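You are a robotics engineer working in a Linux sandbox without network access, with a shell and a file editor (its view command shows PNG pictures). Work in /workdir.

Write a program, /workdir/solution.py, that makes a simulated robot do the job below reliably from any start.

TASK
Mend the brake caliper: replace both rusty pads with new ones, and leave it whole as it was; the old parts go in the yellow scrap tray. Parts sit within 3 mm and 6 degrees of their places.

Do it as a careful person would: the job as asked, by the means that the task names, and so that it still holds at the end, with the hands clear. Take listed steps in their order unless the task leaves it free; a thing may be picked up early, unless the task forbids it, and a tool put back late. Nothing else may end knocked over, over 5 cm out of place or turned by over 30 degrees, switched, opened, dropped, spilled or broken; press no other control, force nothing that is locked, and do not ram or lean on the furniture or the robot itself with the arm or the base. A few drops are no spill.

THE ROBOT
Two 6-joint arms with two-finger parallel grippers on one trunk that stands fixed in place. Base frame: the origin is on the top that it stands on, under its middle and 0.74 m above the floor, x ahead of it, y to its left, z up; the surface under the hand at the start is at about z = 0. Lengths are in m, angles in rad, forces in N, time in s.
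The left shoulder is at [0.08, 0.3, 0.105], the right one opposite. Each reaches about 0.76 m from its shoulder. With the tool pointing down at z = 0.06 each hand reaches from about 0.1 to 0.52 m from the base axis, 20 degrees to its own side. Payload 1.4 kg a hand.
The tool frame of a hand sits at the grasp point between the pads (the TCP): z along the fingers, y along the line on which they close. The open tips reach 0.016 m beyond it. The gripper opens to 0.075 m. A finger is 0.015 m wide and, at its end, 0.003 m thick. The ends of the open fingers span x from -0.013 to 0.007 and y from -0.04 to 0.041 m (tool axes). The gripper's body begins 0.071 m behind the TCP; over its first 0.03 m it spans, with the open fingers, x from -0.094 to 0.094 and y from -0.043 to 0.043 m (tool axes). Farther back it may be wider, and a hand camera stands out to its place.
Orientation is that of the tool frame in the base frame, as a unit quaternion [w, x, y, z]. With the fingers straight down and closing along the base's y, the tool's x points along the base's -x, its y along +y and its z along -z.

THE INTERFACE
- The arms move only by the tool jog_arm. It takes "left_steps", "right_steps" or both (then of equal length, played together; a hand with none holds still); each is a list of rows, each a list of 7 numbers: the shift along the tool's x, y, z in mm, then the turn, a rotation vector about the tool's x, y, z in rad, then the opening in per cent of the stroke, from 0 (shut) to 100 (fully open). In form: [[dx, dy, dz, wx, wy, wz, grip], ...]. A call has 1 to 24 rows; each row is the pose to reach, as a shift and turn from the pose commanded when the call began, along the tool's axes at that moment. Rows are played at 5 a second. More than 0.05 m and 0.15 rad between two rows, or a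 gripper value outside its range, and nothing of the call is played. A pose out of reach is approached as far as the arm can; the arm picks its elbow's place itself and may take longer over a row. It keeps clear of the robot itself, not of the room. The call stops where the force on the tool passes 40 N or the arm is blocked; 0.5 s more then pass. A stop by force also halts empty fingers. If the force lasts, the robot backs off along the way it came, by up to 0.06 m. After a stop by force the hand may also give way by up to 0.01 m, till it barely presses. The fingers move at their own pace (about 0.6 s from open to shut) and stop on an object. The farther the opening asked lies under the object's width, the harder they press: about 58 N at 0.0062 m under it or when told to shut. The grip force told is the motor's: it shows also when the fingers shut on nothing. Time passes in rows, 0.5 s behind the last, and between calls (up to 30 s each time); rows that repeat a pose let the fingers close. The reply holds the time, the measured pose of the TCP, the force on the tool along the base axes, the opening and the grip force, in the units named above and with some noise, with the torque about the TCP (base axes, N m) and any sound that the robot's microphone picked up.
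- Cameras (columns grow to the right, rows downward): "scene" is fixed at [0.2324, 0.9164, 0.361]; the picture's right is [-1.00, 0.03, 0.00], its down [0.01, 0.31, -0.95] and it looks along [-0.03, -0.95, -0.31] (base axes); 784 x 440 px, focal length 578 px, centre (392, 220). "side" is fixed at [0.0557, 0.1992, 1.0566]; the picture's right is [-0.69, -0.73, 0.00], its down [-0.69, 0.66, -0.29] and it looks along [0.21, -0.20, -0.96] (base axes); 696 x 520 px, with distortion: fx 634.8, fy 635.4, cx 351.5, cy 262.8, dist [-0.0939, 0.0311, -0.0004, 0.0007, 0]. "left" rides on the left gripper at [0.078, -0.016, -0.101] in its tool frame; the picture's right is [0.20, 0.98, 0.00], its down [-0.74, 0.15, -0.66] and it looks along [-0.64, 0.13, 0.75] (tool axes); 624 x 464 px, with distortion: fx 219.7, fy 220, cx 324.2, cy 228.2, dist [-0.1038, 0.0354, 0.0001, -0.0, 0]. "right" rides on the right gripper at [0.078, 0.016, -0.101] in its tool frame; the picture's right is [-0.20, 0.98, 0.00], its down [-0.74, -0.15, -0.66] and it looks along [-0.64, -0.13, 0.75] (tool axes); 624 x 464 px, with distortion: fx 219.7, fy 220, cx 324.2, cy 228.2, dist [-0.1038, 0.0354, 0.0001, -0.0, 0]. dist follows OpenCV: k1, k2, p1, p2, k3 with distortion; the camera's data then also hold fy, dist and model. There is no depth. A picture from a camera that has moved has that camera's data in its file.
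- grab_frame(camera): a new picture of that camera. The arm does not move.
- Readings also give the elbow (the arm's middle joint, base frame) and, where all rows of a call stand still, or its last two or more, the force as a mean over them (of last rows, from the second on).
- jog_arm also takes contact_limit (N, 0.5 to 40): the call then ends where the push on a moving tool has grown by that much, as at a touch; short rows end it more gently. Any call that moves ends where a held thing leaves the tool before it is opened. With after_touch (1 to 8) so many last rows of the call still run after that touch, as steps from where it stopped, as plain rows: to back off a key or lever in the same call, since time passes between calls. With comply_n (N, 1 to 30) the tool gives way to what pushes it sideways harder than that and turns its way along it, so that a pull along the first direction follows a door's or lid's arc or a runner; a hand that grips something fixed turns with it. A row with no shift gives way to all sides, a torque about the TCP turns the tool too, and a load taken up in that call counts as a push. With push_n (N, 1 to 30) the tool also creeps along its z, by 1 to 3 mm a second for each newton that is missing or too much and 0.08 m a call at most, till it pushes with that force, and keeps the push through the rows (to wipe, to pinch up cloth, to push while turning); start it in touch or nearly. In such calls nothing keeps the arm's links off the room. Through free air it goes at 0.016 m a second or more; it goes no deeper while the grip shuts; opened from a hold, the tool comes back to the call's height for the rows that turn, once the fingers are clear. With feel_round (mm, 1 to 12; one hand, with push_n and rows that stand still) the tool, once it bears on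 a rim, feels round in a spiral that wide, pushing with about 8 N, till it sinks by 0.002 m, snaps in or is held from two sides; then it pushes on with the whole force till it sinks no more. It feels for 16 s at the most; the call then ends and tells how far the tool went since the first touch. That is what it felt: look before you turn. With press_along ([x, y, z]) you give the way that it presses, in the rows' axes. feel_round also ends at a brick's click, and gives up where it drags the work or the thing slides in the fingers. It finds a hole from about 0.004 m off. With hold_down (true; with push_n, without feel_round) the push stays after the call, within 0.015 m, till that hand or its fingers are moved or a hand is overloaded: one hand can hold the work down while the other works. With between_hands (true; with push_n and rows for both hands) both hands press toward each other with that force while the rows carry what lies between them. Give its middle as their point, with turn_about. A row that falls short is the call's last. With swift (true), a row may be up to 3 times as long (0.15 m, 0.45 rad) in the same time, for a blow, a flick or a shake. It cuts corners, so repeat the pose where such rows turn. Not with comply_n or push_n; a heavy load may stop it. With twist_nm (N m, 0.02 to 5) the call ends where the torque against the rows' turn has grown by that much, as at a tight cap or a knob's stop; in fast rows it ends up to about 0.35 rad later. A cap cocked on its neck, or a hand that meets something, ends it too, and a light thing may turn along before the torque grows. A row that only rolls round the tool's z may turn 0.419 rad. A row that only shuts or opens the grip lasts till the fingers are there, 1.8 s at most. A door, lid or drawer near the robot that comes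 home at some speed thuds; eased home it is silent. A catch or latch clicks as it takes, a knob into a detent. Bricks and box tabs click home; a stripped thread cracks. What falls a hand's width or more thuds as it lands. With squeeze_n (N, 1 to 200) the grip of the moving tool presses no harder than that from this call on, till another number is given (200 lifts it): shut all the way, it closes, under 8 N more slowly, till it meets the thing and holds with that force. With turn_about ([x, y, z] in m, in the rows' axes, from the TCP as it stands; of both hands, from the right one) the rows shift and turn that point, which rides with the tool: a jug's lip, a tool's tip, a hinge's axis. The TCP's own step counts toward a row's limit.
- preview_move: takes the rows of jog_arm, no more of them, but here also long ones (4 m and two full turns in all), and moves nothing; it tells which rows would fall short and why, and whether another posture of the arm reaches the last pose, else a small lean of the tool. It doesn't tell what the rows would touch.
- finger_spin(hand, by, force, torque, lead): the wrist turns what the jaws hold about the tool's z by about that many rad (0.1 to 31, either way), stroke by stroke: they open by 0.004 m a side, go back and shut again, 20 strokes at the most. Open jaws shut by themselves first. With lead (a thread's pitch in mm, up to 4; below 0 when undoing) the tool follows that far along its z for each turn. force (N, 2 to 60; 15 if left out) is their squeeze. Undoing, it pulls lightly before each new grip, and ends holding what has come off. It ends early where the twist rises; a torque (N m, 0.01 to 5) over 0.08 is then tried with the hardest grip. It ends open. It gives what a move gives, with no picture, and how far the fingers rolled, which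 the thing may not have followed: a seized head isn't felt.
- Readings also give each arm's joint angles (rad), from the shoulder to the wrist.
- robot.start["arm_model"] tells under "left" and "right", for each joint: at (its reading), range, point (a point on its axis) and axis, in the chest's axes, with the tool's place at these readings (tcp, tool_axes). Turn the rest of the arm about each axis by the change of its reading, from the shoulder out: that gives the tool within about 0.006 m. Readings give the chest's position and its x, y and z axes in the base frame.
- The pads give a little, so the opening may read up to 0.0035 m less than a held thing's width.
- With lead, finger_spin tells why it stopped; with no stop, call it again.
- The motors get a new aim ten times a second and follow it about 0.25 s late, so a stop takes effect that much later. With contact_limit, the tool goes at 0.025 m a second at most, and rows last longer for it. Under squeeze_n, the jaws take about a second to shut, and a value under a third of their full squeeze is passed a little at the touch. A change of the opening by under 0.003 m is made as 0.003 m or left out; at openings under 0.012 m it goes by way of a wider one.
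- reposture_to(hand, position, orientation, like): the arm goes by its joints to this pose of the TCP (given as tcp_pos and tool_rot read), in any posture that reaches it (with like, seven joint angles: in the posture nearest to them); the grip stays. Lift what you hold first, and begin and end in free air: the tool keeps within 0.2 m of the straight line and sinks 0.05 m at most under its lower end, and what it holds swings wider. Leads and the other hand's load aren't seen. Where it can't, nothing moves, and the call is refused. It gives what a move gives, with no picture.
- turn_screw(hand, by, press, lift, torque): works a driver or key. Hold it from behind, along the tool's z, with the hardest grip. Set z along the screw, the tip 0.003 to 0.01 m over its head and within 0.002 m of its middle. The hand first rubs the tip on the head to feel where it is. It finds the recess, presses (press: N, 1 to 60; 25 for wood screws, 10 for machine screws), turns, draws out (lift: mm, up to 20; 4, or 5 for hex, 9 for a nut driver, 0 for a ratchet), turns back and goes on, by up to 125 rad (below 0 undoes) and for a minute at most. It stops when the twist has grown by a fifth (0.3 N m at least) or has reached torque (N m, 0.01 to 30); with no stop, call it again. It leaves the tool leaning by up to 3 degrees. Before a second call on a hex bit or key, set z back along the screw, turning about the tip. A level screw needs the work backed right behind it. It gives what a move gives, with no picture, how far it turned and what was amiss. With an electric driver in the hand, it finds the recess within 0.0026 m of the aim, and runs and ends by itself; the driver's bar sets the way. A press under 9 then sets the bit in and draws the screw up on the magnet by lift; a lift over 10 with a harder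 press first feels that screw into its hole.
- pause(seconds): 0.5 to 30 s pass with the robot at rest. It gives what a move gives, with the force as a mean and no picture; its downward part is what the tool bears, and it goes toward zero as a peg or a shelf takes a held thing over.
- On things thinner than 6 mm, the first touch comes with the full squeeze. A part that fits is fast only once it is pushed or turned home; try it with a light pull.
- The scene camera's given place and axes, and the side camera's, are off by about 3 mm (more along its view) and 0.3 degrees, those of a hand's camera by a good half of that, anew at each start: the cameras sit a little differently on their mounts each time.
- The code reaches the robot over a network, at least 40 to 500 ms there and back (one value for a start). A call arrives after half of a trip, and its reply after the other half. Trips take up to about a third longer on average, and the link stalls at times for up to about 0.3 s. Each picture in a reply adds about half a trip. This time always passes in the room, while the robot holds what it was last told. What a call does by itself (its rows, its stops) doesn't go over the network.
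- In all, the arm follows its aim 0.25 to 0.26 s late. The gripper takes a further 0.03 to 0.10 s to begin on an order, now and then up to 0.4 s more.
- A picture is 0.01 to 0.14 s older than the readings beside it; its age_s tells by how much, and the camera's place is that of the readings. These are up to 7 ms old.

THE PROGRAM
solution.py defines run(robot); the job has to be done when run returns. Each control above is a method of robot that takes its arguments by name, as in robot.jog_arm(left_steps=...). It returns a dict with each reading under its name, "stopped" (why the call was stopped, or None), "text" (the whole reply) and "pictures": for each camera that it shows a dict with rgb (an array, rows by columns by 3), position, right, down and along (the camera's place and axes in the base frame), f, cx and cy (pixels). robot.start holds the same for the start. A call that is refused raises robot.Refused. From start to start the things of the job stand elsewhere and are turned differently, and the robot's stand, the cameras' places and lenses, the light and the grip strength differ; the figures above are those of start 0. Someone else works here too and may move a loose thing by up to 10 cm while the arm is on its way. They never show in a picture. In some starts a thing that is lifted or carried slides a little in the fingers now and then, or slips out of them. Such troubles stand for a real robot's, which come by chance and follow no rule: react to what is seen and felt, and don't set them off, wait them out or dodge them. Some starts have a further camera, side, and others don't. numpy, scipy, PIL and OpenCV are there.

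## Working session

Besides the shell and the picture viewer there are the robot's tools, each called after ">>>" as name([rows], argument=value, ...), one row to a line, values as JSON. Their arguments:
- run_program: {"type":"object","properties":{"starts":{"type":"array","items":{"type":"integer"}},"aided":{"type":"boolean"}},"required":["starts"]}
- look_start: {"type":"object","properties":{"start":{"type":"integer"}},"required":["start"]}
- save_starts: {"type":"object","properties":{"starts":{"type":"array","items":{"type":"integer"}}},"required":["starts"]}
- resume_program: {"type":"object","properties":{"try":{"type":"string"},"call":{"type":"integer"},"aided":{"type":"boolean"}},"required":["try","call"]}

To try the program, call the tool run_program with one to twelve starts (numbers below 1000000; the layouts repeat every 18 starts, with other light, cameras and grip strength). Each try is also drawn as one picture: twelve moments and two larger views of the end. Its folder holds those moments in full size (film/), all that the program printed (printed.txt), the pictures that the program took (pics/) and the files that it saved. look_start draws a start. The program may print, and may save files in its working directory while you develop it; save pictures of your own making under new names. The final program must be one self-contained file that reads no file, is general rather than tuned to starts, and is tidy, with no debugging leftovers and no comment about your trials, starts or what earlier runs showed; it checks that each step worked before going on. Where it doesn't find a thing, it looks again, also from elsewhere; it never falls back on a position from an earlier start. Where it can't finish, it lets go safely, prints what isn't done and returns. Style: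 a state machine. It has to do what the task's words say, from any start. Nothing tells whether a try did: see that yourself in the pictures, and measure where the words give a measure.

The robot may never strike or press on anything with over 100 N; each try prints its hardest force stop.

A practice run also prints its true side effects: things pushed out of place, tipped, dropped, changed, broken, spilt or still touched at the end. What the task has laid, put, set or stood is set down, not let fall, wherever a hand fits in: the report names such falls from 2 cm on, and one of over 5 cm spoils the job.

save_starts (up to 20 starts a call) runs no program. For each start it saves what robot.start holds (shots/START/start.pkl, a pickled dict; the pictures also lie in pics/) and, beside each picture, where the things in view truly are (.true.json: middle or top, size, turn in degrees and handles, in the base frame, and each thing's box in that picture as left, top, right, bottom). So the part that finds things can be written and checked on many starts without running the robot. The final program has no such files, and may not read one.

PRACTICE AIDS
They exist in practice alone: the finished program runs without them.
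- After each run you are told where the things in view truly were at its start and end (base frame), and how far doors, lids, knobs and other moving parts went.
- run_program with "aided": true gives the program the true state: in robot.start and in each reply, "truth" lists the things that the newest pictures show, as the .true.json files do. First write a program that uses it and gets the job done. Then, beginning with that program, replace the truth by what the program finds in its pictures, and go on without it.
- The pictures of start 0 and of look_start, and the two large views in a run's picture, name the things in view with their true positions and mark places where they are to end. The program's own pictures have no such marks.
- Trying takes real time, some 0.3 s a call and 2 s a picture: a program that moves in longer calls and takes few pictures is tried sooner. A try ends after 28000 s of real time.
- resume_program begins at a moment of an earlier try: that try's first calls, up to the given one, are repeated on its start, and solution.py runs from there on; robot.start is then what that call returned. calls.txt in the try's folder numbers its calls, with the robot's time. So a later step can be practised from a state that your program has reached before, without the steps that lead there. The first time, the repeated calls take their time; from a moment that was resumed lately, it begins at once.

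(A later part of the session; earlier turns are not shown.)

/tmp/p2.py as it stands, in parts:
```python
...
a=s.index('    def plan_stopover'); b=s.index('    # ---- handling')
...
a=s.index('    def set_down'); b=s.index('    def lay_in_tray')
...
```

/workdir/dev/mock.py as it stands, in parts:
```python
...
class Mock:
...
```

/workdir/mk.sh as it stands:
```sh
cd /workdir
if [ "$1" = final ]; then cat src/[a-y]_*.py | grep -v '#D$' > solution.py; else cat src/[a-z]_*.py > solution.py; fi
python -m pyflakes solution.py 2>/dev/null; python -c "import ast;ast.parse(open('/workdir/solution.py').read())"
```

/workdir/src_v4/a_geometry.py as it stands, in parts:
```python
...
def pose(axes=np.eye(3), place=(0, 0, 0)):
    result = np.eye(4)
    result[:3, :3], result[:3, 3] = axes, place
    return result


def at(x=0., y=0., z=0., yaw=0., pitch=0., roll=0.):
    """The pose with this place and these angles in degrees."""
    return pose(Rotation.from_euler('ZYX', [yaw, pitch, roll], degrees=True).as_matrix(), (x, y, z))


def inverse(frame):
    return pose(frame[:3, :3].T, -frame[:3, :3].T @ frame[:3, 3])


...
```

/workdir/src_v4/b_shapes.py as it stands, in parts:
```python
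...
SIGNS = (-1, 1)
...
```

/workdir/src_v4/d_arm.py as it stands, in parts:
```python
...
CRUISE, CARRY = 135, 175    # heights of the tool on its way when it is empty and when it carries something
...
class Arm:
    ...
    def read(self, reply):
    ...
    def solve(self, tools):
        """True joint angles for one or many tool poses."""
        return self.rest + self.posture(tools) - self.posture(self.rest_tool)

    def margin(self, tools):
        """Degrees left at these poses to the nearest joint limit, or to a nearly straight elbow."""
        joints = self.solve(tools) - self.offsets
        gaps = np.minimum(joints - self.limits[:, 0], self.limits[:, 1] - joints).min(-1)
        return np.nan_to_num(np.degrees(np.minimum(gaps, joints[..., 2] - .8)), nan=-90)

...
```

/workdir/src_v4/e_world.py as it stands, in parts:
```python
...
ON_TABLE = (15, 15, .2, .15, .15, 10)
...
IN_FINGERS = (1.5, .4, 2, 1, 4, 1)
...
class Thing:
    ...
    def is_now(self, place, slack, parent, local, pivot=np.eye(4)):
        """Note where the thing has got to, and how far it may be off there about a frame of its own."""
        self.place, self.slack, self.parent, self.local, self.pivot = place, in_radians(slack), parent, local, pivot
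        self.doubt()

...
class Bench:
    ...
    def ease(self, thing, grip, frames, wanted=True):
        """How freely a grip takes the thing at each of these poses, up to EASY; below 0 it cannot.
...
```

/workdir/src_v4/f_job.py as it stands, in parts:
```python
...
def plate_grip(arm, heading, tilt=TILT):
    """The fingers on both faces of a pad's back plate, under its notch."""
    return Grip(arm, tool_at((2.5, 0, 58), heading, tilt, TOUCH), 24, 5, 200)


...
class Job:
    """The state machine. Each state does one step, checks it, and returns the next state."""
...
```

```bash
cd /workdir && sed -n 1,300p src/f_job.py
```

```text
# --------------------------------------------------------------------------- the job

TILT = 30                         # of the left hand at the caliper
TOUCH = (-2, 0, 10)               # where the fingers take a thing, in the tool frame
PARKED = 70.5                     # how far a pin is drawn to clear the pads and still hang in its lug
HARDEST = 24                      # newtons on a pin
FOOTPRINT = 42                    # radius of the bare table that a part is set down on
FAIR = 6                          # the ease that is good enough
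PATIENCE = 32                     # grasps and troubles before the job is given up

Grip = namedtuple('Grip', 'arm pose opening width squeeze')


def head_grip(arm, tilt):
    """The fingers on two flats of a pin's head; the steeper they stand, the farther from the lug."""
    return Grip(arm, tool_at((1.2 + .15 * tilt, 0, 0), 0, tilt, (-1.5, 0, 8)), 30, 13.5, 200)


def bar_grip(arm, heading, tilt):
    """The fingers on the ends of the spring's bar, as deep as the table allows."""
    return Grip(arm, tool_at((0, 0, 12.5), heading, tilt, (-1, 0, 7.5)), 64, 50, 20)


def plate_grip(arm, heading, tilt=TILT):
    """The fingers on both faces of a pad's back plate, under its notch."""
    return Grip(arm, tool_at((2.5, 0, 58), heading, tilt, TOUCH), 24, 5, 200)


def side_grip(arm, heading, tilt):
    """The fingers on both sides of a pad: on the plate if they come from its back, else on the lining."""
    from_back = (heading == 0) == (tilt > 0)
    return Grip(arm, tool_at((3 if from_back else 14, 0, 32), heading, tilt, TOUCH), STROKE, 64, 200)


def takes(grip, frames):
    """Whether a grip is meant for a part in these poses: side grips are for lying pads, the others for the rest."""
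    return (grip.opening == STROKE) == ((frames[..., 2, 2] < .7) & (abs(frames[..., 2, 0]) > .7))


def pin_in_lug(side, drawn):
    """The pose of a pin that is drawn so far, drooping once it is out of the far lug, and the point it hangs by."""
    lug = at(x=27 + max(drawn, 0))
    return PIN_SEATS[side] @ at(x=-drawn) @ lug @ at(pitch=-3 * (drawn > 50)) @ inverse(lug), lug


class Job:
    """The state machine. Each state does one step, checks it, and returns the next state."""

    def __init__(self, robot):
        belief = Belief()
        self.left, self.right = self.arms = [Arm(robot, side, belief) for side in ('left', 'right')]
        self.bench = Bench(belief)
        add = self.bench.add
        self.caliper = caliper = add('caliper', CALIPER, RED)
        self.tray, self.holder = add('tray', TRAY, YELLOW), add('holder', HOLDER, DARK)
        self.spring = add('spring', SPRING, STEEL, 'seated', IN_SLOT, caliper, SPRING_SEAT)
        self.pins = {side: add('pin', PIN, YELLOW, 'seated', IN_LUG, caliper, PIN_SEATS[side]) for side in SIGNS}
        self.old_pads = {side: add('old pad', OLD_PAD, RUST, 'seated', IN_SLOT, caliper, PAD_SEATS[side])
                         for side in SIGNS}
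        self.new_pads = {side: add('new pad', NEW_PAD, BLUE, 'holder', IN_SLOT, self.holder, HOLDER_SEATS[side])
                         for side in SIGNS}
        self.part = self.side = self.goal = None    # the part at hand, its side of the caliper, where it is to go
        self.grip = self.spots = None               # how it is held, and where it may be set down on its way
        self.patience = self.patience_at_grasp = PATIENCE

    # ---- looking

    def make_way(self, arm):
        """Take the other arm out of this one's way."""
        other = self.right if arm is self.left else self.left
        if distance(other.pose, other.away) > 50:
            other.travel(other.away)

    def go(self, arm, goal):
        self.make_way(arm)
        arm.travel(goal, CARRY if arm.load and self.part is not self.spring else CRUISE)

    def reaches(self, arm, goal):
        self.make_way(arm)
        return arm.reaches(goal)

    def seats(self, thing):
        """The places made for a thing, to which it may have gone back."""
        if thing.body is PIN:
            return [('ajar', IN_LUG, self.caliper, *pin_in_lug(self.side, drawn)) for drawn in range(0, 81, 8)]
        if thing.body is SPRING:
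            return [('ajar', ON_PADS, self.caliper, SPRING_SEAT @ at(0, y, 12 + abs(roll) / 7, roll=roll) @ at(z=-12), at(z=12))
                    for y, roll in [(0, 0)] + [(s * y, s * roll) for s in SIGNS for y in (4, 8) for roll in (1, 10, 18)]]
        if thing is not self.part:
            return []
        seats = [('seated', IN_SLOT, self.caliper, PAD_SEATS[self.side])]
        return seats + [('holder', IN_SLOT, self.holder, HOLDER_SEATS[self.side])] * (thing.body is NEW_PAD)

    def look_at(self, place, size, turn=0):
        """Look at a place from an arm's side, or turned from it, and take bearings from the big things in sight."""
        arm = self.left if place[1] > -40 or self.left.load else self.right
        heading = np.degrees(np.arctan2(*(place - arm.pivots[0, :2])[::-1])) + turn
        tools = [at(*place, yaw=heading) @ tool_at((10 - 3 * tilt - size / 4, 0, max(z, CARRY * bool(arm.load))), 0, tilt)
                 for tilt, z in ((20, 190), (8, CRUISE), (35, 190))]
        tool = max(tools, key=lambda tool: min(arm.margin(tool), FAIR))
        if arm.margin(tool) > -2 and self.reaches(arm, tool):
            self.go(arm, tool)
        view = arm.look()
        for base in sorted((self.caliper, self.tray, self.holder), key=lambda base: distance(base.pose, arm.pose)):
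            if base.known and distance(base.pose, arm.pose) < 330:
                self.bench.track(arm, view, base, .55)
        return arm, view

    def find(self, thing, near):
        """Look for a thing from three sides and then all over the table, with a closer look at what may be it."""
        near = np.array(near, float)
        others = sorted(itertools.product((190, 330), range(-340, 461, 160)), key=lambda p: np.hypot(*(near - p)))
        for place, turn in [(near, 0), (near, -45), (near, 45)] + [(place, 0) for place in others]:
            for _ in range(2):
                arm, view = self.look_at(place, thing.body.radius, turn)
                guesses = self.bench.discover(arm, view, thing, near)
                if self.bench.identify(arm, view, thing, self.seats(thing) + guesses):
                    return
                likely = apply(guesses[0].local, thing.body.middle)[:2] if guesses else place
                if np.hypot(*(likely - place)) < 20:
                    break
                place = likely
        thing.is_now('lost', ON_TABLE, None, at(*near))
        raise Trouble(f'the {thing.name} is not to be found')

    def see(self, arm, thing):
        """Look at a thing afresh, and at what it rests in; what is not there any more counts as lost."""
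        view, base = arm.look(), thing.parent or thing
        if not self.bench.track(arm, view, base):
            missing = base
        elif thing is not base and not self.bench.sight(arm, view, thing):
            missing = thing
        else:
            return
        if missing is not self.caliper:
            missing.lose()
        raise Trouble(f'the {missing.name} is not where it was')

    def see_held(self, target=None):
        """Look at how the part sits in the fingers, and at where it is to go."""
        arm = self.grip.arm
        view = arm.look()
        if not self.bench.follow(arm, view, self.part):
            raise Trouble(f'the {self.part.name} is not in the fingers as it was')
        log('    in hand', show(offset(inverse(self.part.pivot) @ self.grip.pose @ self.part.local @ self.part.pivot, np.eye(4))), round(arm.width, 1))  #D
        if target and not self.bench.track(arm, view, target):
            if target is not self.caliper:
                target.lose()
            raise Trouble(f'the {target.name} is not where it was')
        return view

    # ---- planning

    def first_to_reach(self, grips, frames):
        """The first of the grips that can easily hold the part at all of these poses, or else the last."""
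        return next((grip for grip in grips[:-1] if grip.arm.margin(np.array(frames) @ grip.pose).min() > FAIR
                     and self.reaches(grip.arm, frames[-1] @ grip.pose)), grips[-1])

    def grips(self):
        """The grips with which the part at hand can be put in its place, the usual one first, and all its grips."""
        if self.part.body is PIN:
            stroke = [self.caliper.pose @ PIN_SEATS[self.side] @ at(x=-drawn) for drawn in (0, PARKED + 18)]
            return [self.first_to_reach([head_grip(self.left, tilt) for tilt in (30, 22, 15)], stroke)], []
        if self.part.body is SPRING:
            way_in = [self.caliper.pose @ SPRING_SEAT @ at(z=z) for z in (60, 0)]
            return ([self.first_to_reach([bar_grip(self.left, -90, tilt) for tilt in (15, 22, 30)], way_in)],
                    [bar_grip(*how) for how in itertools.product(self.arms, (-90, 90), (10, 25))])
        every = [plate_grip(*how) for how in itertools.product(self.arms, (-90, 90), range(0, 41, 10))]
        every += [side_grip(*how) for how in itertools.product(self.arms, (0, 180), (-80, -55, -45, 45, 60, 100))]
        final = [plate_grip(self.left, 90 * self.side)]
        return final + [grip for grip in every if grip.arm is self.left and self.part.body is OLD_PAD], every

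    def plan_stopover(self, now, final, every):
        """The best of the grips now for putting the part where a final grip can take it, and the spots for that.

        Where no grip leads there easily, those spots count too, for less, from which further grips do.
        """
        part, ease = self.part, self.bench.ease
        spots, room = self.bench.free_spots(part, FOOTPRINT, self.caliper.pose[0, 3] + 40)

        def narrowed(grip, worth):
            return np.minimum(worth, ease(part, grip, spots, worth > 0))

        worth = narrowed(final[0], room * takes(final[0], spots))
        for stopovers in range(3):
            if stopovers:
                onward = [np.minimum(room, .7 * narrowed(other, worth).max()) * takes(other, spots) for other in every]
                worth = np.max([worth] + [narrowed(*pair) for pair in zip(every, onward)], axis=0)
            plans = [(grip, first, narrowed(grip, worth)) for grip, first in now]
            grip, first, best = max(plans, key=lambda plan: min(plan[1], plan[2].max()) + .01 * plan[2].max())
            if min(first, best.max()) > min(FAIR, .9 * max(first for _, first in now)):
                break
        score = (12 * np.log(best.clip(.1, 2.5 * FAIR)) + 4 * (best > FAIR + 1) + .1 * room.clip(max=40)
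                 - .02 * np.linalg.norm(spots[:, :3, 3] - part.pose[:3, 3], axis=1))
        log('stopover', grip.arm.side, first, best.max(), stopovers, best[score.argmax()], room[score.argmax()])  #D
        return grip, [spots[k] for k in np.argsort(-score) if best[k] > best.max() / 2 > 0]

    # ---- handling

    def grasp(self, grip):
        """Come down on the part, looking on the way, and shut the fingers on it."""
        arm, part = grip.arm, self.part
        heights = (30, 0) if part.parent is self.caliper else (85, 30, 0)
        for loose in (part, part.parent):
            if loose not in (None, self.caliper):
                loose.doubt()
        arm.opening = grip.opening
        self.go(arm, at(z=heights[0]) @ part.pose @ grip.pose)
        for height in heights:
            if height < heights[0]:
                arm.glide(at(z=height + 22) @ part.pose @ grip.pose, at(z=height) @ part.pose @ grip.pose)
            self.see(arm, part)
            arm.settle(at(z=height) @ part.pose @ grip.pose, .7 + height / 15)
        arm.set_opening(0, squeeze_n=grip.squeeze)
        log('grasp', part.name, arm.width, show(offset(arm.pose, part.pose @ grip.pose)))  #D
        if abs(arm.width - grip.width) > 3 + .06 * grip.width:
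            self.let_go(arm, grip.opening)
            raise Trouble(f'the fingers missed the {part.name}')
        plumb = at(*TOUCH, pitch=np.degrees(np.arctan2(-arm.pose[2, 0], -arm.pose[2, 2])))
        part.is_now('held', IN_FINGERS, arm, inverse(grip.pose), grip.pose @ plumb)
        self.grip, arm.load = grip, arm.width
        self.patience_at_grasp = self.patience = self.patience - 1

    def lower(self, goal, beyond, step=9):
        """Lower the part to the goal and beyond, till it bears; returns how far above the goal it stays."""
        arm, part = self.grip.arm, self.part
        height = reached = part.pose[2, 3] - goal[2, 3]
        while height > -beyond and reached - height < 3.5:
            height = max(height - np.clip(height - 3, 2.5, step), -beyond)
            arm.glide(at(z=height) @ goal @ inverse(part.local))
            *aside, reached = part.pose[:3, 3] - goal[:3, 3]
            arm.trim[:2] -= .5 * np.clip(aside, -2, 2)
            log('  lower', round(height), show(offset(part.pose, goal)), arm.reply[arm.side + '_force'])  #D
        return reached

    @staticmethod
    def let_go(arm, opening):
        """Take the pressure off, open the fingers and go up."""
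        arm.load = None
        arm.glide(arm.pose)
        arm.set_opening(opening)
        arm.glide(at(z=35) @ arm.pose)

    def tool_for(self, frame):
        """The tool pose that brings the held part to a pose in the caliper's frame."""
        return self.caliper.pose @ frame @ inverse(self.part.local)

    def bring_in(self, way_in):
        """Carry the part over the caliper, and look at both at each pose of the way in."""
        arm, first = self.left, self.tool_for(way_in[0])
        if distance(arm.pose, first) > 40:
            self.go(arm, first)
        for frame in way_in:
            if distance(arm.pose, self.tool_for(frame)) > 3:
                arm.glide(self.tool_for(frame))
            self.see_held(self.caliper)
            arm.settle(self.tool_for(frame))

    def drawn(self):
        """How far the pin at hand is out of its seat."""
        return -(inverse(self.caliper.pose @ PIN_SEATS[self.side]) @ self.part.pose)[0, 3]

    def pin_tool(self, drawn):
        return self.tool_for(PIN_SEATS[self.side] @ at(x=-drawn))

    def slide_pin(self, target, hardest):
        """Slide the held pin along its holes, pressing as hard as that takes; returns whether it clicked home."""
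        arm, force, clicked = self.grip.arm, 0., False
        sign = np.sign(target - self.drawn())
        direction = -sign * self.caliper.pose[:3, 0]
        for _ in range(60):
            goal = self.drawn() + sign * min(5, sign * (target - self.drawn()))
            arm.glide(self.pin_tool(goal), force=force * direction)
            lag = sign * (goal - self.drawn())
            log(f'  slide {goal:.0f} F{force:.1f}', show(offset(arm.pose, self.pin_tool(goal))), arm.reply[arm.side + '_force'], arm.heard, true_pin(self, self.side))  #D
            if sign * (target - self.drawn()) < 1 or (force >= hardest and lag > 1) or clicked:
                break
            clicked = bool(arm.heard) and goal < 4
            force = 0 if lag < -4 else np.clip(force + lag / arm.give(direction), 0, hardest)
        arm.glide(self.pin_tool(self.drawn() - .3 * sign * force))
        return clicked

    def release_pin(self, least, most):
        """Let go of the pin, and see that it is drawn as far as it should be."""
        self.unload()
        self.see(self.grip.arm, self.part)
        log('released', self.drawn(), true_pin(self, self.side))  #D
        if not least < self.drawn() < most:
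            raise Trouble(f'the pin is not {self.goal} as it should be')
        self.part.place = self.goal

    # ---- states

    def survey(self):
        """Find the cameras' places on the hands, then the caliper, the tray and the holder."""
        for arm in self.arms:
            for heading in (0, 40, -40):
                arm.travel(tool_at((280, 300 * arm.sign, 150), heading, 8))
                if arm.calibrate(arm.look()):
                    break
```

```bash
cd /workdir && sed -n 300,540p src/f_job.py; cat dev/mock.py dev/m1.py dev/w3.py dev/lib.py
```

```text
                    break
        for thing, near in ((self.caliper, (290, 100)), (self.tray, (260, 300)), (self.holder, (250, -170))):
            if not thing.known:
                self.find(thing, near)
                if np.hypot(*(thing.pose[:2, 3] - near)) > 60:
                    self.look_at(thing.pose[:2, 3], thing.body.radius)
        return self.choose

    def steps(self):
        """The steps that count now, in their order: the parts, where they are to go, and the state that puts them."""
        refit = any(pad.place != 'seated' for pad in self.new_pads.values())
        spring = {0: self.spring}
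        return ([(self.pins, 'parked', self.park_pin)] * (refit or self.spring.place != 'seated')
                + [(spring, 'table', self.set_down)] * refit
                + [(self.old_pads, 'tray', self.lay_in_tray), (self.new_pads, 'seated', self.seat_pad),
                   (spring, 'seated', self.seat_spring), (self.pins, 'seated', self.press_pin)])

    def choose(self):
        """Go on with the first step that is still to do; but a second trouble in one hold ends that hold."""
        if self.part and self.part.place == 'held' and self.patience <= max(self.patience_at_grasp - 2, 0):
            return self.unload
        if self.patience <= 0:
            return self.withdraw
        if not self.caliper.known:
            return self.survey
        for parts, self.goal, put in self.steps():
            for self.side, self.part in parts.items():
                if self.part.place == 'held':
                    return put if self.spots is None else self.set_down
                if self.part.place != self.goal:
                    return self.take if self.part.known else self.look_for
        return self.withdraw

    def look_for(self):
        thing = self.part if self.part.place == 'lost' else self.part.parent
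        self.find(thing, thing.pose[:2, 3])
        if thing.body is OLD_PAD and self.bench.lies_in(thing, self.tray):
            thing.is_now('tray', LYING, self.tray, inverse(self.tray.pose) @ thing.pose)
        log('found', thing.name, thing.place, show(offset(thing.pose, np.eye(4))), true_things(self, TRUE_NAMES[thing.name]))  #D
        return self.choose

    def take(self):
        """Pick the part up: as it is needed if that can be done, else for a stopover on the table."""
        part, (final, every) = self.part, self.grips()
        in_caliper = part.parent is self.caliper
        if part is self.spring and not in_caliper and part.pose[:2, 1] @ (self.left.pivots[0] - part.pose[:3, 3])[:2] < 0:
            part.local = part.local @ at(yaw=180)

        rated = [(grip, self.bench.ease(part, grip, part.pose[None], takes(grip, part.pose))[0]) for grip in final + every]
        rated = [(final[0], EASY)] if in_caliper else [entry for entry in rated if entry[1] > 0]
        while rated:
            direct = [entry for entry in rated if entry[1] >= FAIR and any(entry[0] is grip for grip in final)]
            if direct and self.goal != 'table':
                grip, self.spots = max(direct, key=lambda entry: entry[1])[0], None
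            else:
                grip, self.spots = self.plan_stopover(rated, final, every)
            if in_caliper or self.reaches(grip.arm, part.pose @ grip.pose):
                break
            rated = [entry for entry in rated if entry[0] is not grip]
        else:
            part.lose()
            raise Trouble(f'there is no way to take the {part.name}')
        self.grasp(grip)
        if part.body is not PIN:
            height = 76 if in_caliper and part is not self.spring else 28
            grip.arm.glide(*(at(z=height * k / 3) @ grip.arm.pose for k in (1, 2, 3)))
            self.see_held()
        return self.choose

    def park_pin(self):
        for hardest in (HARDEST, 4, 4, 4):
            self.slide_pin(PARKED, hardest)
            self.see_held(self.caliper)
            self.grip.arm.settle(self.pin_tool(self.drawn()))
            log('drawn', self.drawn(), true_pin(self, self.side))  #D
            if abs(self.drawn() - PARKED) < 1.5:
                break
        self.release_pin(PARKED - 3, PARKED + 5)
        return self.choose

    def press_pin(self):
        """Press the pin home; where it jams on the way, draw it back and line it up anew."""
        for _ in range(3):
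            self.grip.arm.settle(self.pin_tool(self.drawn()))
            clicked = self.slide_pin(-15, HARDEST)
            if clicked or self.drawn() < 3:
                break
            self.slide_pin(min(self.drawn() + 12, PARKED), HARDEST)
            self.see_held(self.caliper)
        self.release_pin(-5, 5 if clicked else 3.5)
        return self.choose

    def set_down(self):
        """Put the part on the first of its spots that shows bare table."""
        arm, part = self.grip.arm, self.part
        while self.spots:
            spot = self.spots.pop(0)
            under = at(*apply(spot, part.body.middle)[:2], yaw=yaw_of(spot))
            log('spot', under[:2, 3], yaw_of(spot), spot[2, 2])  #D
            if not self.reaches(arm, spot @ inverse(part.local)):
                continue
            self.go(arm, at(z=45) @ spot @ inverse(part.local))
            view = arm.look()
            self.bench.follow(arm, view, part)
            if self.bench.is_bare(arm, view, under[:3, 3], FOOTPRINT):
                arm.settle(at(z=40) @ spot @ inverse(part.local), 1)
                self.lower(spot, 14, 12)
                slack = ON_TABLE if part is self.spring else STANDING if spot[2, 2] > .9 else LYING
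                part.is_now('table', slack, None, spot, inverse(spot) @ under)
                self.let_go(arm, self.grip.opening + 2)
                self.see(arm, part)
                return self.choose
            self.spots = [other for other in self.spots if distance(spot, other) > FOOTPRINT]
        raise Trouble(f'there is no room for the {part.name}')

    def lay_in_tray(self):
        """Put the pad's foot on the tray's floor, leaning far over, so that it lies down as the fingers leave."""
        arm, pad, tray = self.left, self.part, self.tray
        if tray.known:
            self.go(arm, tool_at((*tray.pose[:2, 3] + (10, -20), 185), -60, 15))
            tray.doubt()
            self.see_held(tray)
        else:
            self.find(tray, tray.pose[:2, 3])
        other = self.old_pads[-self.side]
        taken = (inverse(tray.pose) @ other.pose @ at(*pad.body.middle))[1, 3] if other.place == 'tray' else -self.side
        options = []
        for x, y, yaw, way, lean in itertools.product((-15, 0, 15), (30, 45), range(0, 360, 15), SIGNS, (45, 60, 90)):
            foot = at(x, -np.sign(taken) * y, 4, yaw=yaw) @ at(x=-25 * way)
            options.append([foot @ at(pitch=way * degrees) @ at(x=-15 * (way > 0)) for degrees in (lean, 90)])
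        options = np.array(options)
        ease = np.min([self.bench.ease(pad, self.grip._replace(pose=inverse(pad.local) @ at(z=-back)),
                                       tray.pose @ options[:, 0]) for back in (0, 35)], axis=0)
        score = ease.clip(max=2 * FAIR) - 6 * options[:, 0, 2, 2] + .1 * abs(options[:, 0, 1, 3])
        for leaning, flat in options[[k for k in np.argsort(-score) if ease[k] > 0]]:
            if self.reaches(arm, tray.pose @ leaning @ inverse(pad.local)):
                break
        else:
            raise Trouble('the hand cannot get into the tray')
        log('tray', ease.max(), leaning[2, 2])  #D
        self.go(arm, at(z=45) @ tray.pose @ leaning @ inverse(pad.local))
        self.see_held(tray)
        arm.glide(at(z=20) @ tray.pose @ leaning @ inverse(pad.local))
        arm.settle(at(z=20) @ tray.pose @ leaning @ inverse(pad.local), 1)
        self.lower(tray.pose @ leaning, 14)
        pad.is_now('tray', LYING, tray, flat @ at(z=-8), at(*pad.body.middle, pitch=90))
        arm.load = None
        arm.set_opening(self.grip.opening + 6)
        arm.glide(arm.pose @ at(z=-35), at(z=40) @ arm.pose @ at(z=-35))
        view = arm.look()
        self.bench.track(arm, view, tray)
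        log('laid', true_things(self, 'rusty pad'))  #D
        if not (self.bench.track(arm, view, pad) and self.bench.lies_in(pad, tray)):
            pad.lose()
        return self.choose

    def seat_pad(self):
        """Bring the pad's foot into the pocket clear of the wall, then along the wall past the disc and down."""
        arm, pad, seat = self.left, self.part, PAD_SEATS[self.side]
        self.bring_in([seat @ at(x=4, z=z) for z in (76, 58, 53)])
        for x, y in ((4, 0), (5, 2.3), (5, -2.3), (4, 4.5), (4, -4.5)):
            arm.settle(self.tool_for(seat @ at(x, y, 53)))
            if self.lower(self.caliper.pose @ seat @ at(x, y, 42), 0, 3) < 2.5:
                arm.glide(self.tool_for(seat @ at(-2.5, y, 42.5)))
                if all(self.lower(self.caliper.pose @ seat @ at(out, y, z), 6 * (z == 0), step) < 3
                       for out, z, step in ((-1.5, 35, 3), (0, 0, 9))):
                    break
            arm.glide(self.tool_for(seat @ at(1, y, 48)), self.tool_for(seat @ at(x, y, 53)))
            log('CAUGHT', x, y)  #D
        else:
            arm.glide(self.tool_for(seat @ at(x=2, z=76)))
            pad.doubt()
            raise Trouble('the new pad does not go in')
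        pad.is_now('seated', IN_SLOT, self.caliper, seat)
        self.let_go(arm, 20)
        self.see(arm, pad)
        log('fitted', show(offset(pad.local, seat)), true_things(self, 'new blue pad'))  #D
        return self.choose

    def seat_spring(self):
        arm, spring = self.left, self.spring
        self.bring_in([SPRING_SEAT @ at(z=z) for z in (28, 10)])
        self.lower(self.caliper.pose @ SPRING_SEAT, 6)
        spring.is_now('ajar', ON_PADS, self.caliper, SPRING_SEAT, at(z=12))
        self.let_go(arm, 62)
        self.see(arm, spring)
        self.go(arm, self.caliper.pose @ tool_at((-20, 0, 140), 0, 15))
        self.see(arm, spring)
        error = offset(spring.local, SPRING_SEAT)
        log('spring', show(error), true_things(self, 'pad spring'))  #D
        if (np.abs(error) > in_radians((2, 1.8, 1.5, 4, 3, 4))).any():
            raise Trouble('the spring does not lie in the notches')
        spring.place = 'seated'
        return self.choose

    def regroup(self):
        """After a trouble: note what has left the fingers, and raise the empty hands."""
        for arm in self.arms:
            if self.part and self.part.parent is arm and not arm.load:
                self.part.lose()
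            if not arm.load and arm.pose[2, 3] < CRUISE:
                arm.glide(at(z=20) @ arm.pose)
        return self.choose

    def unload(self):
        """Let go safely: leave a pin in its lug, and put anything else on the table."""
        part = self.part
        if part.body is PIN:
            part.is_now('ajar', IN_LUG, self.caliper, *pin_in_lug(self.side, self.drawn()))
            self.let_go(self.grip.arm, self.grip.opening)
            return self.choose
        held = self.grip._replace(pose=inverse(part.local))
        self.spots = self.plan_stopover([(held, EASY)], *self.grips())[1]
        self.spots = self.spots or self.plan_stopover([(held, EASY)], [held], [])[1]
        return self.set_down

    def withdraw(self):
        for arm in self.arms:
            self.make_way(arm)
        return self.report

    def report(self):
        undone = [part.name for parts, goal, _ in self.steps()[-4:] for part in parts.values() if part.place != goal]
        print('Not done, as these are not in their places: ' + ', '.join(undone) + '.' if undone else
              'Both pads are replaced, and the caliper is whole again.')


def run(robot):
    job = Job(robot)
    state = job.survey
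    while state:
        log('==', state.__name__, job.part and job.part.name, job.side, LAST['r'].get('clock')) if state != job.choose else save(False)  #D
        try:
            state = state()
        except (Trouble, robot.Refused, np.linalg.LinAlgError) as trouble:
            log('TROUBLE', trouble, true_things(job, TRUE_NAMES[job.part.name]) if job.part else '')  #D
            print(f'Trouble: {trouble}.')
            job.patience -= 1
            state = job.regroup if job.patience > -6 else job.report
    save()  #D
# offline stand-in for the robot: ideal arms, pictures rendered from the program's own shapes. Finds logic errors only.
exec(open('/workdir/dev/lib.py').read().replace('"OUT = sys.stdout"','"OUT = open(\'/tmp/mock_%d.txt\' % os.getpid(), \'w\')"'))
RGB={RED:(190,45,40),BLUE:(55,95,165),YELLOW:(215,190,65),RUST:(135,78,42),STEEL:(200,200,196),DARK:(62,62,60),TABLE:(165,134,104),LINING:(105,94,78),HAND:(55,55,53),MIRROR:(190,190,186)}
RGB=np.array([RGB[k] for k in range(10)],np.float32)
class Mock:
    class Refused(Exception): pass
    def __init__(s,k,events=()):
        s.start=pickle.load(open(f'/workdir/shots/{k%18}/start.pkl','rb')); s.events=list(events); s.calls=0; s.clock=0; s.pics=0
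        c,h,psi,_,_=pickle.load(open('/workdir/dev/lay.pkl','rb'))[k%18]
        C=s.C=at(*np.array(c)*1000); H=at(*np.array(h)*1000,yaw=psi)
        s.T={'caliper':[CALIPER,C],'tray':[TRAY,at(-40,255)@C],'holder':[HOLDER,H],'spring':[SPRING,C@SPRING_SEAT]}
        for d in SIGNS: s.T.update({f'pin{d}':[PIN,C@PIN_SEATS[d]],f'old{d}':[OLD_PAD,C@PAD_SEATS[d]],f'new{d}':[NEW_PAD,H@HOLDER_SEATS[d]]})
        s.arms={n:Arm(s,n,Belief()) for n in ('left','right')}; s.held={}; s.R={k:v for k,v in s.start.items()}
        for n,a in s.arms.items(): a.tool=a.command=a.reading; a.view=View(s.start['pictures'][n]); a.R=a.view.rays(np.stack(np.meshgrid(np.arange(624),np.arange(464)),-1))
    def reply(s,stop=None,heard=None):
        r=dict(s.R,stopped=stop,heard=heard,clock=round(s.clock,1))
        for n,a in s.arms.items():
            q=Rotation.from_matrix(a.tool[:3,:3]).as_quat(); J=np.zeros(7); J[a.used]=a.solve(a.tool)
            r.update({n+'_tcp_pos':a.tool[:3,3]/1000,n+'_tool_rot':[q[3],*q[:3]],n+'_joint angles':J,n+'_grip_width':a.width/1000})
        return r
    def floor(s,name,F):
        B=s.T[name][0]; m=apply(F,B.middle); l=apply(inverse(s.C),m); low=apply(F,B.corners)[:,2].min()
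        if abs(l[0])<25 and abs(l[1])<20: return (81.5 if B is SPRING else 30)-low
        t=apply(inverse(s.T['tray'][1]),m); h=apply(inverse(s.T['holder'][1]),m)
        return (4 if abs(t[0])<80 and abs(t[1])<100 else 10 if abs(h[0])<70 and abs(h[1])<45 else 0)-low
    def settle(s,name):
        B,F=s.T[name]
        if B is PIN: return
        if B is not SPRING and F[2,2]<.9:
            up=F[2,0]>0; m=apply(F,B.middle); yaw=np.degrees(np.arctan2(F[1,1],F[0,1]))-90
            F=at(m[0],m[1],0,yaw=yaw,pitch=-90 if up else 90)@at(*-B.middle)
        s.T[name][1]=at(z=s.floor(name,F))@F
    def jog_arm(s,left_steps=None,right_steps=None,**o):
        n='left' if left_steps else 'right'; a=s.arms[n]; rows=left_steps or right_steps; s.calls+=1; base=a.command; heard=None
        assert 1<=len(rows)<=24; s.clock+=.2*len(rows)+.8
        for row in rows:
            T=base@pose(rotation(row[3:6]),row[:3]); assert distance(T,a.command)<50 and angle(T,a.command)<8.6,'row'; a.command=T
            if a.margin(T)<-25: print('far',n,a.margin(T))
            if n in s.held:
                name,rel=s.held[n]
                if name[:3]=='pin':
                    d=int(name[3:]); x=(inverse(s.C@PIN_SEATS[d])@T@rel)[0,3]
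                    if x>0: heard='snap'
                    T=s.C@PIN_SEATS[d]@at(x=min(x,0))@inverse(rel)
                else: T=at(z=max(0,s.floor(name,T@rel)))@T
                s.T[name][1]=T@rel
            a.tool=T; w=row[6]*.75
            for e in list(s.events):
                if e[0](s):
                    s.events.remove(e); was=n in s.held; e[1](s)
                    if was and n not in s.held: a.width=0; a.command=a.tool; return s.reply('the held thing left the tool')
            if n in s.held and w>a.width: s.settle(s.held.pop(n)[0])
            if n not in s.held:
                if w<1 and a.width>1:
                    for name,(B,F) in s.T.items():
                        if name in('caliper','tray','holder'): continue
                        ys=np.arange(-a.width/2,a.width/2,.25); P=np.array([(x,y,z) for y in ys for x in (-5,-2,1,4) for z in np.arange(2,15.1,.5)])
                        L=apply(inverse(F)@T,P); ins=(np.maximum.reduceat(B.planes[:,:3]@L.T+B.planes[:,3:],B.first)<0).any(0)
                        if ins.any(): y=P[ins,1]; w=np.ptp(y)+.25; s.T[name][1]=F=T@at(y=-(y.max()+y.min())/2)@inverse(T)@F; s.held[n]=(name,inverse(T)@F); break
                a.width=w
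        return s.reply(None,heard)
    def preview_move(s,**k):
        assert len(list(k.values())[0])<=24; return dict(text='every row is in reach')
    def grab_frame(s,camera):
        a=s.arms[camera]; cam=a.tool@a.mount; s.pics+=1
        sc=a.own_parts()+[(B,inverse(cam)@F) for B,F in s.T.values()]
        R=a.R.reshape(464,624,3)[:340].reshape(-1,3)
        d,m,f=cast(sc,R); shade=np.ones(len(f))
        for i,(B,F) in enumerate(sc):
            k=(f>=0)&(f//OWN_FACES==i); N=B.planes[f[k]%OWN_FACES,:3]@(cam@F)[:3,:3].T; shade[k]=.78+.25*N@[-.4,.3,.85]
        im=np.full((464,624,3),50,np.float32); im[:340]=(RGB[m]*shade[:,None]).reshape(340,624,3)
        im=np.clip(cv2.GaussianBlur(im,(0,0),.7)+np.random.randn(464,624,3)*1.5,0,255).astype(np.uint8)
        if os.environ.get('PICS'): cv2.imwrite(f'/tmp/m_{s.pics-1}.png',im[...,::-1])
        return dict(pictures={camera:dict(s.start['pictures'][camera],rgb=im)})
    def report(s):
        for n,(B,F) in s.T.items():
            if n[:3] in('pin','new','spr'):
                seat=SPRING_SEAT if n=='spring' else (PIN_SEATS if n[0]=='p' else PAD_SEATS)[int(n[3:])]
                e=offset(inverse(s.C)@F,seat); print(n,round(np.linalg.norm(e[:3]),1),round(np.degrees(np.linalg.norm(e[3:]))),end='; ')
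            if n[:3]=='old': print(n,apply(inverse(s.T['tray'][1])@F,B.middle).round(),end='; ')
        print(s.calls,'calls',s.pics,'pics',round(s.clock),OUT.name)
def holding(name,z=0,side=None): return lambda s: any(h[0]==name and side in(None,n) for n,h in s.held.items()) and s.T[name][1][2,3]>z
def drop(name,F):
    def f(s): s.held={n:h for n,h in s.held.items() if h[0]!=name}; s.T[name][1]=F(s); s.settle(name)
    return f
def move(names,M):
    def f(s):
        c=at(*s.T[names[0]][1][:3,3])
        for n in names: s.T[n][1]=c@M@inverse(c)@s.T[n][1]
    return f
def save(end=True): pass
exec(open('/workdir/dev/mock.py').read())
for k in sys.argv[1:]:
    m=Mock(int(k)); run(m); print(k,end=': '); m.report()
exec(open('/workdir/dev/lib.py').read())
import time
def trial(run,k,body,spot):
    V,N=load(run); v=view_of(V[k]); ns=[n for n in N if n['view']==k and n['name'] in('caliper','holder')]
    n=ns[-1]; cam=n['camera']; others=[(BODIES[b],T) for b,T in n['others'] if b]+[(BODIES[n['body']],n['pose'])]
    t=time.time(); f=Fall(v,cam,body,others); r=f.poses(spot,[centred(body,x[0]) for x in RESTS[body]]); t=time.time()-t
    print(run,k,round(t,1),len(r)); best=None
    for s,F in r[:7]:
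        P=inverse(cam)@F; cov=np.diag(in_radians((8,8,8,6,6,6))**2)
        q=fit(v,body,P,others,P,cov,(6,4,3,2,2)); tm=template(v,body,q.pose,others,False); l=v.likeness(*tm) if tm else 0; G=cam@q.pose
        print(f'   {s/r[0][0]:.2f} q{q.quality:.2f} n{q.count} l{l:.2f}',apply(G,body.middle).round(),'y',round(np.degrees(np.arctan2(G[1,1],G[0,1]))),'tilt',round(np.degrees(np.arccos(G[2,2]))),'xz',G[2,0].round(2))
        if best is None or q.quality*l>best[0]: best=(q.quality*l,q.pose)
    return overlay(v,[(body,best[1])],others)
ims=[trial('020_start14',k,NEW_PAD,(279,-154)) for k in (57,58,60,61)]+[trial('020_start17',k,NEW_PAD,(155,-24)) for k in (66,67)]
tile(ims,6)
import os, sys, glob, json
sys.path.insert(0,'/workdir')
from tile import tile
exec(''.join(open(f).read() for f in sorted(glob.glob('/workdir/src/[a-z]_*.py'))).replace("OUT = open('out.txt', 'w')","OUT = sys.stdout"),globals())
def rundir(r): return sorted(glob.glob(f'/workdir/runs/{r}*'))[-1]
def load(r):
    d=rundir(r); V,N=pickle.load(open(d+'/log.pkl','rb'))
    fs=[f for f in sorted(glob.glob(d+'/pics/*.png'),key=lambda f:int(os.path.basename(f).split('_')[0])) if not os.path.basename(f).startswith('000')][-len(V):]
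    for v,f in zip(V,fs): v['file']=f
    return V,N
def view_of(v):
    j=json.load(open(v['file'][:-4]+'.json')); j['rgb']=cv2.imread(v['file'])[...,::-1].copy(); return View(j)
def overlay(view,scene,others=(),box=None,scale=3,pad=25):
    im=cv2.resize((view.image[...,::-1]*255).astype(np.uint8),None,fx=scale,fy=scale,interpolation=cv2.INTER_CUBIC); allp=[]
    for n,(b,T) in enumerate(scene):
        e=visible_edges(view,b,T,list(others)); allp.append(np.clip(view.project(apply(T,b.corners)),0,view.size))
        if e is None: continue
        for p in (e[1]+.5)*scale-.5: cv2.circle(im,(int(round(p[0]*16)),int(round(p[1]*16))),14,[(0,255,0),(255,0,255),(255,255,0),(0,255,255),(0,0,255)][n%5],-1,cv2.LINE_AA,4)
    if box is None:
        p=np.vstack(allp); box=np.r_[np.maximum(p.min(0)-pad,0),p.max(0)+pad].astype(int)
    return im[box[1]*scale:box[3]*scale,box[0]*scale:box[2]*scale]
```

```bash
cd /workdir && cp -r src src_v4 && sed -i "s/r=dict(s.R,stopped=stop,heard=heard,clock=round(s.clock,1))/r=dict(s.R,stopped=stop,heard=heard,clock=round(s.clock,1),text='')/" dev/mock.py && sh mk.sh && (timeout 500 python dev/m1.py 9 17 > /tmp/a.txt 2>&1 & timeout 500 python dev/m1.py 14 3 > /tmp/b.txt 2>&1; wait; cat /tmp/a.txt /tmp/b.txt)
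```

```text
Trouble: the hand cannot get into the tray.
Trouble: the hand cannot get into the tray.
Trouble: the hand cannot get into the tray.
Trouble: the hand cannot get into the tray.
Trouble: the hand cannot get into the tray.
Trouble: the hand cannot get into the tray.
Trouble: the hand cannot get into the tray.
Trouble: the hand cannot get into the tray.
Trouble: the hand cannot get into the tray.
Trouble: the hand cannot get into the tray.
Trouble: the hand cannot get into the tray.
Trouble: the hand cannot get into the tray.
Trouble: the hand cannot get into the tray.
Trouble: the hand cannot get into the tray.
Trouble: the hand cannot get into the tray.
Trouble: the hand cannot get into the tray.
Trouble: the hand cannot get into the tray.
Trouble: the hand cannot get into the tray.
Trouble: the hand cannot get into the tray.
Not done, as these are not in their places: old pad, old pad, new pad, new pad, spring, pin, pin.
9: spring 216.2 75; pin-1 70.0 0; old-1 [-110. -190.   33.]; new-1 288.8 30; pin1 70.1 0; old1 [  54. -255.   63.]; new1 260.5 150; 276 calls 97 pics 415 /tmp/mock_6637.txt
Both pads are replaced, and the caliper is whole again.
17: spring 0.1 0; pin-1 0.0 0; old-1 [ 15. -45.  12.]; new-1 0.2 0; pin1 0.0 0; old1 [15. 37. 12.]; new1 0.5 0; 269 calls 73 pics 405 /tmp/mock_6637.txt
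Both pads are replaced, and the caliper is whole again.
14: spring 0.1 0; pin-1 0.0 0; old-1 [ 15. -45.  12.]; new-1 0.1 0; pin1 0.0 0; old1 [ 0. 46. 12.]; new1 0.5 0; 268 calls 74 pics 409 /tmp/mock_6636.txt
Both pads are replaced, and the caliper is whole again.
3: spring 0.6 1; pin-1 0.4 0; old-1 [ 15. -45.  12.]; new-1 0.2 0; pin1 0.0 0; old1 [17. 37. 12.]; new1 0.3 0; 270 calls 75 pics 428 /tmp/mock_6636.txt
```

```bash
cd /workdir && cat > dev/t9.py <<'E'
exec(open('/workdir/dev/mock.py').read())
for k in range(18):
    m=Mock(k); job=Job(m)
    for t,n in ((job.caliper,'caliper'),(job.tray,'tray'),(job.holder,'holder')): t.is_now('table',ON_TABLE,None,m.T[n][1])
    out=[]
    for side in SIGNS:
        pad=job.old_pads[side]; grip=plate_grip(job.left,90*side); tray=job.tray
        pad.is_now('held',IN_FINGERS,job.left,inverse(grip.pose))
        options=[]
        for x, y, yaw, way, lean in itertools.product((-15, 0, 15), (30, 45), range(0, 360, 15), SIGNS, (45, 60, 90)):
            foot = at(x, side * y, 4, yaw=yaw) @ at(x=-25 * way)
            options.append(foot @ at(pitch=way * lean) @ at(x=-15 * (way > 0)))
        options=np.array(options); F=tray.pose@options
        e=[job.bench.ease(pad,grip._replace(pose=grip.pose@at(z=-b)),F) for b in (0,35)]
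        T=F@grip.pose; c=T.copy(); c[:,2,3]=CARRY; a=job.left
        mm=[a.margin(T),a.margin(at(z=70)@T),a.margin(c)+30,a.margin(T@at(z=-35)),a.margin(at(z=70)@T@at(z=-35))]
        b=np.min(e,0).argmax()
        out.append((round(np.min(e,0).max(),1),round(e[0].max(),1),round(np.min(mm,0).max(),1),[int(x[b]) for x in mm],round(options[b,2,2],2)))
    print(k,m.T['tray'][1][:2,3].round(),out)
E
python dev/t9.py | sed 's/np.float64//g'
```

```text
0 [270. 305.] [((7.8), (20.8), (22.5), [35, 20, 40, 24, 7], (0.71)), ((10.1), (21.8), (24.3), [35, 23, 42, 26, 10], (0.71))]
1 [320. 355.] [((25.0), (25.0), (32.4), [37, 37, 57, 36, 27], (0.71)), ((25.0), (25.0), (35.5), [36, 38, 62, 36, 31], (0.71))]
2 [320. 205.] [((25.0), (25.0), (38.0), [33, 40, 66, 37, 33], (0.71)), ((25.0), (25.0), (33.0), [37, 37, 59, 36, 27], (0.71))]
3 [270. 205.] [((21.4), (25.0), (30.9), [36, 34, 54, 35, 21], (0.71)), ((12.5), (23.6), (25.5), [35, 27, 45, 31, 14], (0.71))]
4 [220. 355.] [((-3.3), (5.5), (9.3), [-2, 10, 47, -3, 10], (0.71)), ((5.4), (10.1), (15.8), [34, 18, 36, 22, 5], (0.71))]
5 [320. 355.] [((25.0), (25.0), (32.4), [37, 37, 57, 36, 27], (0.71)), ((25.0), (25.0), (35.4), [36, 38, 62, 36, 31], (0.71))]
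6 [320. 355.] [((25.0), (25.0), (32.4), [37, 37, 57, 36, 27], (0.71)), ((25.0), (25.0), (35.5), [36, 38, 62, 36, 31], (0.71))]
7 [320. 405.] [((25.0), (25.0), (33.7), [31, 41, 69, 35, 38], (0.71)), ((25.0), (25.0), (38.3), [33, 40, 67, 37, 37], (0.71))]
8 [220. 355.] [((-3.1), (5.4), (9.3), [-2, 10, 47, -3, 10], (0.71)), ((5.4), (10.1), (15.7), [34, 18, 36, 22, 5], (0.71))]
9 [220. 305.] [((-2.0), (7.6), (11.0), [-2, -2, 0, -2, -2], (0.0)), ((-1.6), (6.2), (10.1), [3, 3, -1, -1, -1], (0.0))]
10 [220. 355.] [((-2.9), (5.4), (9.3), [-2, 10, 47, -2, 10], (0.71)), ((5.4), (10.1), (15.7), [34, 18, 36, 22, 5], (0.71))]
11 [270. 305.] [((7.8), (20.8), (22.5), [35, 20, 40, 24, 7], (0.71)), ((10.1), (21.8), (24.3), [35, 23, 42, 26, 10], (0.71))]
12 [270. 305.] [((7.8), (20.8), (22.4), [35, 20, 40, 24, 7], (0.71)), ((10.1), (21.8), (24.3), [35, 23, 42, 26, 10], (0.71))]
13 [320. 355.] [((25.0), (25.0), (32.4), [37, 37, 57, 36, 27], (0.71)), ((25.0), (25.0), (35.5), [36, 38, 62, 36, 31], (0.71))]
14 [320. 305.] [((25.0), (25.0), (31.8), [37, 37, 59, 36, 27], (0.71)), ((25.0), (25.0), (33.1), [37, 38, 60, 36, 29], (0.71))]
15 [320. 405.] [((25.0), (25.0), (33.6), [31, 41, 69, 35, 38], (0.71)), ((25.0), (25.0), (38.2), [33, 40, 68, 36, 37], (0.71))]
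16 [320. 405.] [((25.0), (25.0), (33.6), [31, 41, 69, 35, 38], (0.71)), ((25.0), (25.0), (38.3), [33, 40, 68, 37, 37], (0.71))]
17 [270. 255.] [((11.0), (24.0), (24.4), [35, 24, 41, 27, 11], (0.71)), ((7.9), (14.9), (23.1), [35, 21, 40, 24, 7], (0.71))]
```

```bash
cd /workdir && cat > dev/t9.py <<'E'
exec(open('/workdir/dev/mock.py').read())
for k in (9,4,0,17):
    m=Mock(k); job=Job(m)
    for t,n in ((job.caliper,'caliper'),(job.tray,'tray'),(job.holder,'holder')): t.is_now('table',ON_TABLE,None,m.T[n][1])
    for side in SIGNS:
        pad=job.old_pads[side]; grip=plate_grip(job.left,90*side); tray=job.tray
        pad.is_now('held',IN_FINGERS,job.left,inverse(grip.pose))
        options=[]; P=list(itertools.product((-28,-14, 0, 14,28), (30, 45), range(0, 360, 15), SIGNS, (45, 60, 90)))
        for x, y, yaw, way, lean in P:
            foot = at(x, side * y, 4, yaw=yaw) @ at(x=-25 * way)
            options.append(foot @ at(pitch=way * lean) @ at(x=-15 * (way > 0)))
        options=np.array(options); F=tray.pose@options
        e=[job.bench.ease(pad,grip._replace(pose=grip.pose@at(z=-b)),F) for b in (0,28)]
        T=F@grip.pose; c=T.copy(); c[:,2,3]=CARRY; a=job.left
        mm=[a.margin(T),a.margin(at(z=70)@T),a.margin(c)+30,a.margin(T@at(z=-28)),a.margin(at(z=70)@T@at(z=-28))]
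        for b in np.argsort(-e[0])[:4]: print(k,side,P[b],round(e[0][b],1),round(e[1][b],1),[int(x[b]) for x in mm],(a.solve(T[b])).round(2))
print(a.limits)
E
python dev/t9.py | sed 's/np.float64//g'
```

```text
9 -1 (28, 30, 90, -1, 45) 9.7 1.1 [28, 10, 28, 18, 1] [ 0.87 -0.03  2.37  1.04  2.46  0.76]
9 -1 (28, 45, 90, -1, 45) 8.5 -0.7 [25, 8, 26, 16, 0] [0.92 0.03 2.32 1.08 2.45 0.83]
9 -1 (14, 30, 90, -1, 45) 7.4 -2.0 [25, 7, 25, 15, -1] [ 0.92 -0.05  2.39  1.09  2.45  0.84]
9 -1 (14, 45, 90, -1, 45) 5.4 -3.4 [22, 5, 23, 13, -3] [0.97 0.01 2.34 1.14 2.43 0.91]
9 1 (28, 30, 270, -1, 45) 9.2 -0.1 [26, 9, 26, 16, 0] [-0.9   0.01  2.34  1.07  0.69 -0.81]
9 1 (28, 45, 270, -1, 45) 7.1 -1.8 [24, 7, 24, 14, -1] [-0.94  0.07  2.28  1.11  0.7  -0.87]
9 1 (28, 45, 300, 1, 45) 6.3 -2.7 [23, 6, 25, 13, -2] [0.4  0.03 2.29 1.13 2.45 0.84]
9 1 (14, 30, 270, -1, 45) 6.0 -3.0 [23, 6, 23, 14, -2] [-0.95 -0.01  2.35  1.12  0.7  -0.89]
4 -1 (28, 45, 105, -1, 45) 7.9 -1.3 [25, 7, 25, 15, -1] [0.66 0.02 2.33 1.09 2.45 0.85]
4 -1 (14, 45, 105, -1, 45) 5.3 -3.6 [22, 5, 22, 13, -3] [ 0.7  -0.01  2.36  1.14  2.43  0.91]
4 -1 (28, 45, 75, 1, 45) 3.4 -5.2 [20, 3, 22, 11, -5] [-0.71  0.05  2.27  1.18  0.71 -0.92]
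4 -1 (28, 30, 90, 1, 45) 2.7 0.3 [27, 10, 29, 17, 0] [-0.85 -0.08  2.38  1.05  0.68 -0.73]
4 1 (28, 30, 285, -1, 45) 13.0 3.3 [30, 13, 30, 20, 3] [-1.11  0.02  2.32  1.01  0.67 -0.72]
4 1 (28, 45, 285, -1, 45) 11.4 2.1 [28, 11, 29, 18, 2] [-1.13  0.08  2.26  1.04  0.68 -0.76]
4 1 (14, 45, 300, -1, 45) 10.1 7.7 [34, 18, 36, 25, 7] [-1.27 -0.12  2.45  0.89  0.66 -0.56]
4 1 (28, 45, 300, -1, 45) 10.1 12.1 [34, 23, 40, 29, 12] [-1.2  -0.13  2.45  0.81  0.66 -0.45]
0 -1 (28, 45, 75, 1, 45) 22.8 12.4 [35, 22, 42, 29, 12] [-0.42 -0.    2.3   0.84  0.66 -0.46]
0 -1 (28, 30, 90, -1, 45) 22.1 11.9 [35, 22, 39, 28, 11] [0.72 0.04 2.29 0.85 2.48 0.51]
0 -1 (14, 45, 75, 1, 45) 20.7 10.1 [35, 20, 40, 26, 10] [-0.44 -0.04  2.34  0.87  0.66 -0.5 ]
0 -1 (14, 30, 90, -1, 45) 19.1 9.0 [35, 19, 36, 25, 8] [0.75 0.02 2.32 0.9  2.48 0.58]
0 1 (28, 30, 285, 1, 45) 21.5 11.2 [35, 21, 40, 27, 11] [0.44 0.01 2.29 0.86 2.48 0.49]
0 1 (14, 45, 285, 1, 45) 20.8 12.4 [35, 23, 42, 29, 12] [ 0.4  -0.07  2.37  0.82  2.48  0.43]
0 1 (28, 30, 270, -1, 45) 20.0 10.1 [35, 20, 37, 26, 10] [-0.75  0.08  2.25  0.89  0.66 -0.56]
0 1 (14, 30, 285, 1, 45) 19.4 9.0 [35, 19, 38, 25, 8] [ 0.46 -0.02  2.32  0.9   2.48  0.53]
17 -1 (28, 30, 75, -1, 45) 25.0 16.8 [35, 27, 45, 33, 16] [0.9  0.01 2.32 0.76 2.48 0.4 ]
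17 -1 (28, 45, 75, 1, 45) 25.0 25.0 [35, 36, 55, 36, 25] [-0.22 -0.13  2.43  0.58  0.69 -0.14]
17 -1 (28, 30, 75, 1, 45) 25.0 21.3 [36, 32, 51, 35, 21] [-0.28 -0.1   2.39  0.66  0.67 -0.23]
17 -1 (28, 45, 75, -1, 45) 24.2 14.7 [35, 24, 42, 31, 14] [0.94 0.07 2.26 0.81 2.48 0.45]
17 1 (28, 30, 270, 1, 45) 21.5 13.4 [35, 23, 43, 30, 13] [ 0.66 -0.03  2.33  0.81  2.48  0.43]
17 1 (28, 45, 270, -1, 45) 19.0 14.7 [35, 27, 45, 33, 16] [-0.63 -0.05  2.38  0.75  0.66 -0.38]
17 1 (28, 45, 270, 1, 45) 17.8 10.2 [35, 27, 46, 33, 16] [ 0.61 -0.09  2.38  0.75  2.48  0.34]
17 1 (28, 30, 270, -1, 45) 17.7 6.3 [35, 30, 48, 35, 19] [-0.58 -0.1   2.43  0.68  0.67 -0.29]
[[-2.58  3.02]
 [-1.54  2.06]
 [ 0.03  3.05]
 [-1.54  1.54]
 [ 0.03  3.11]
 [-2.06  2.06]]
```

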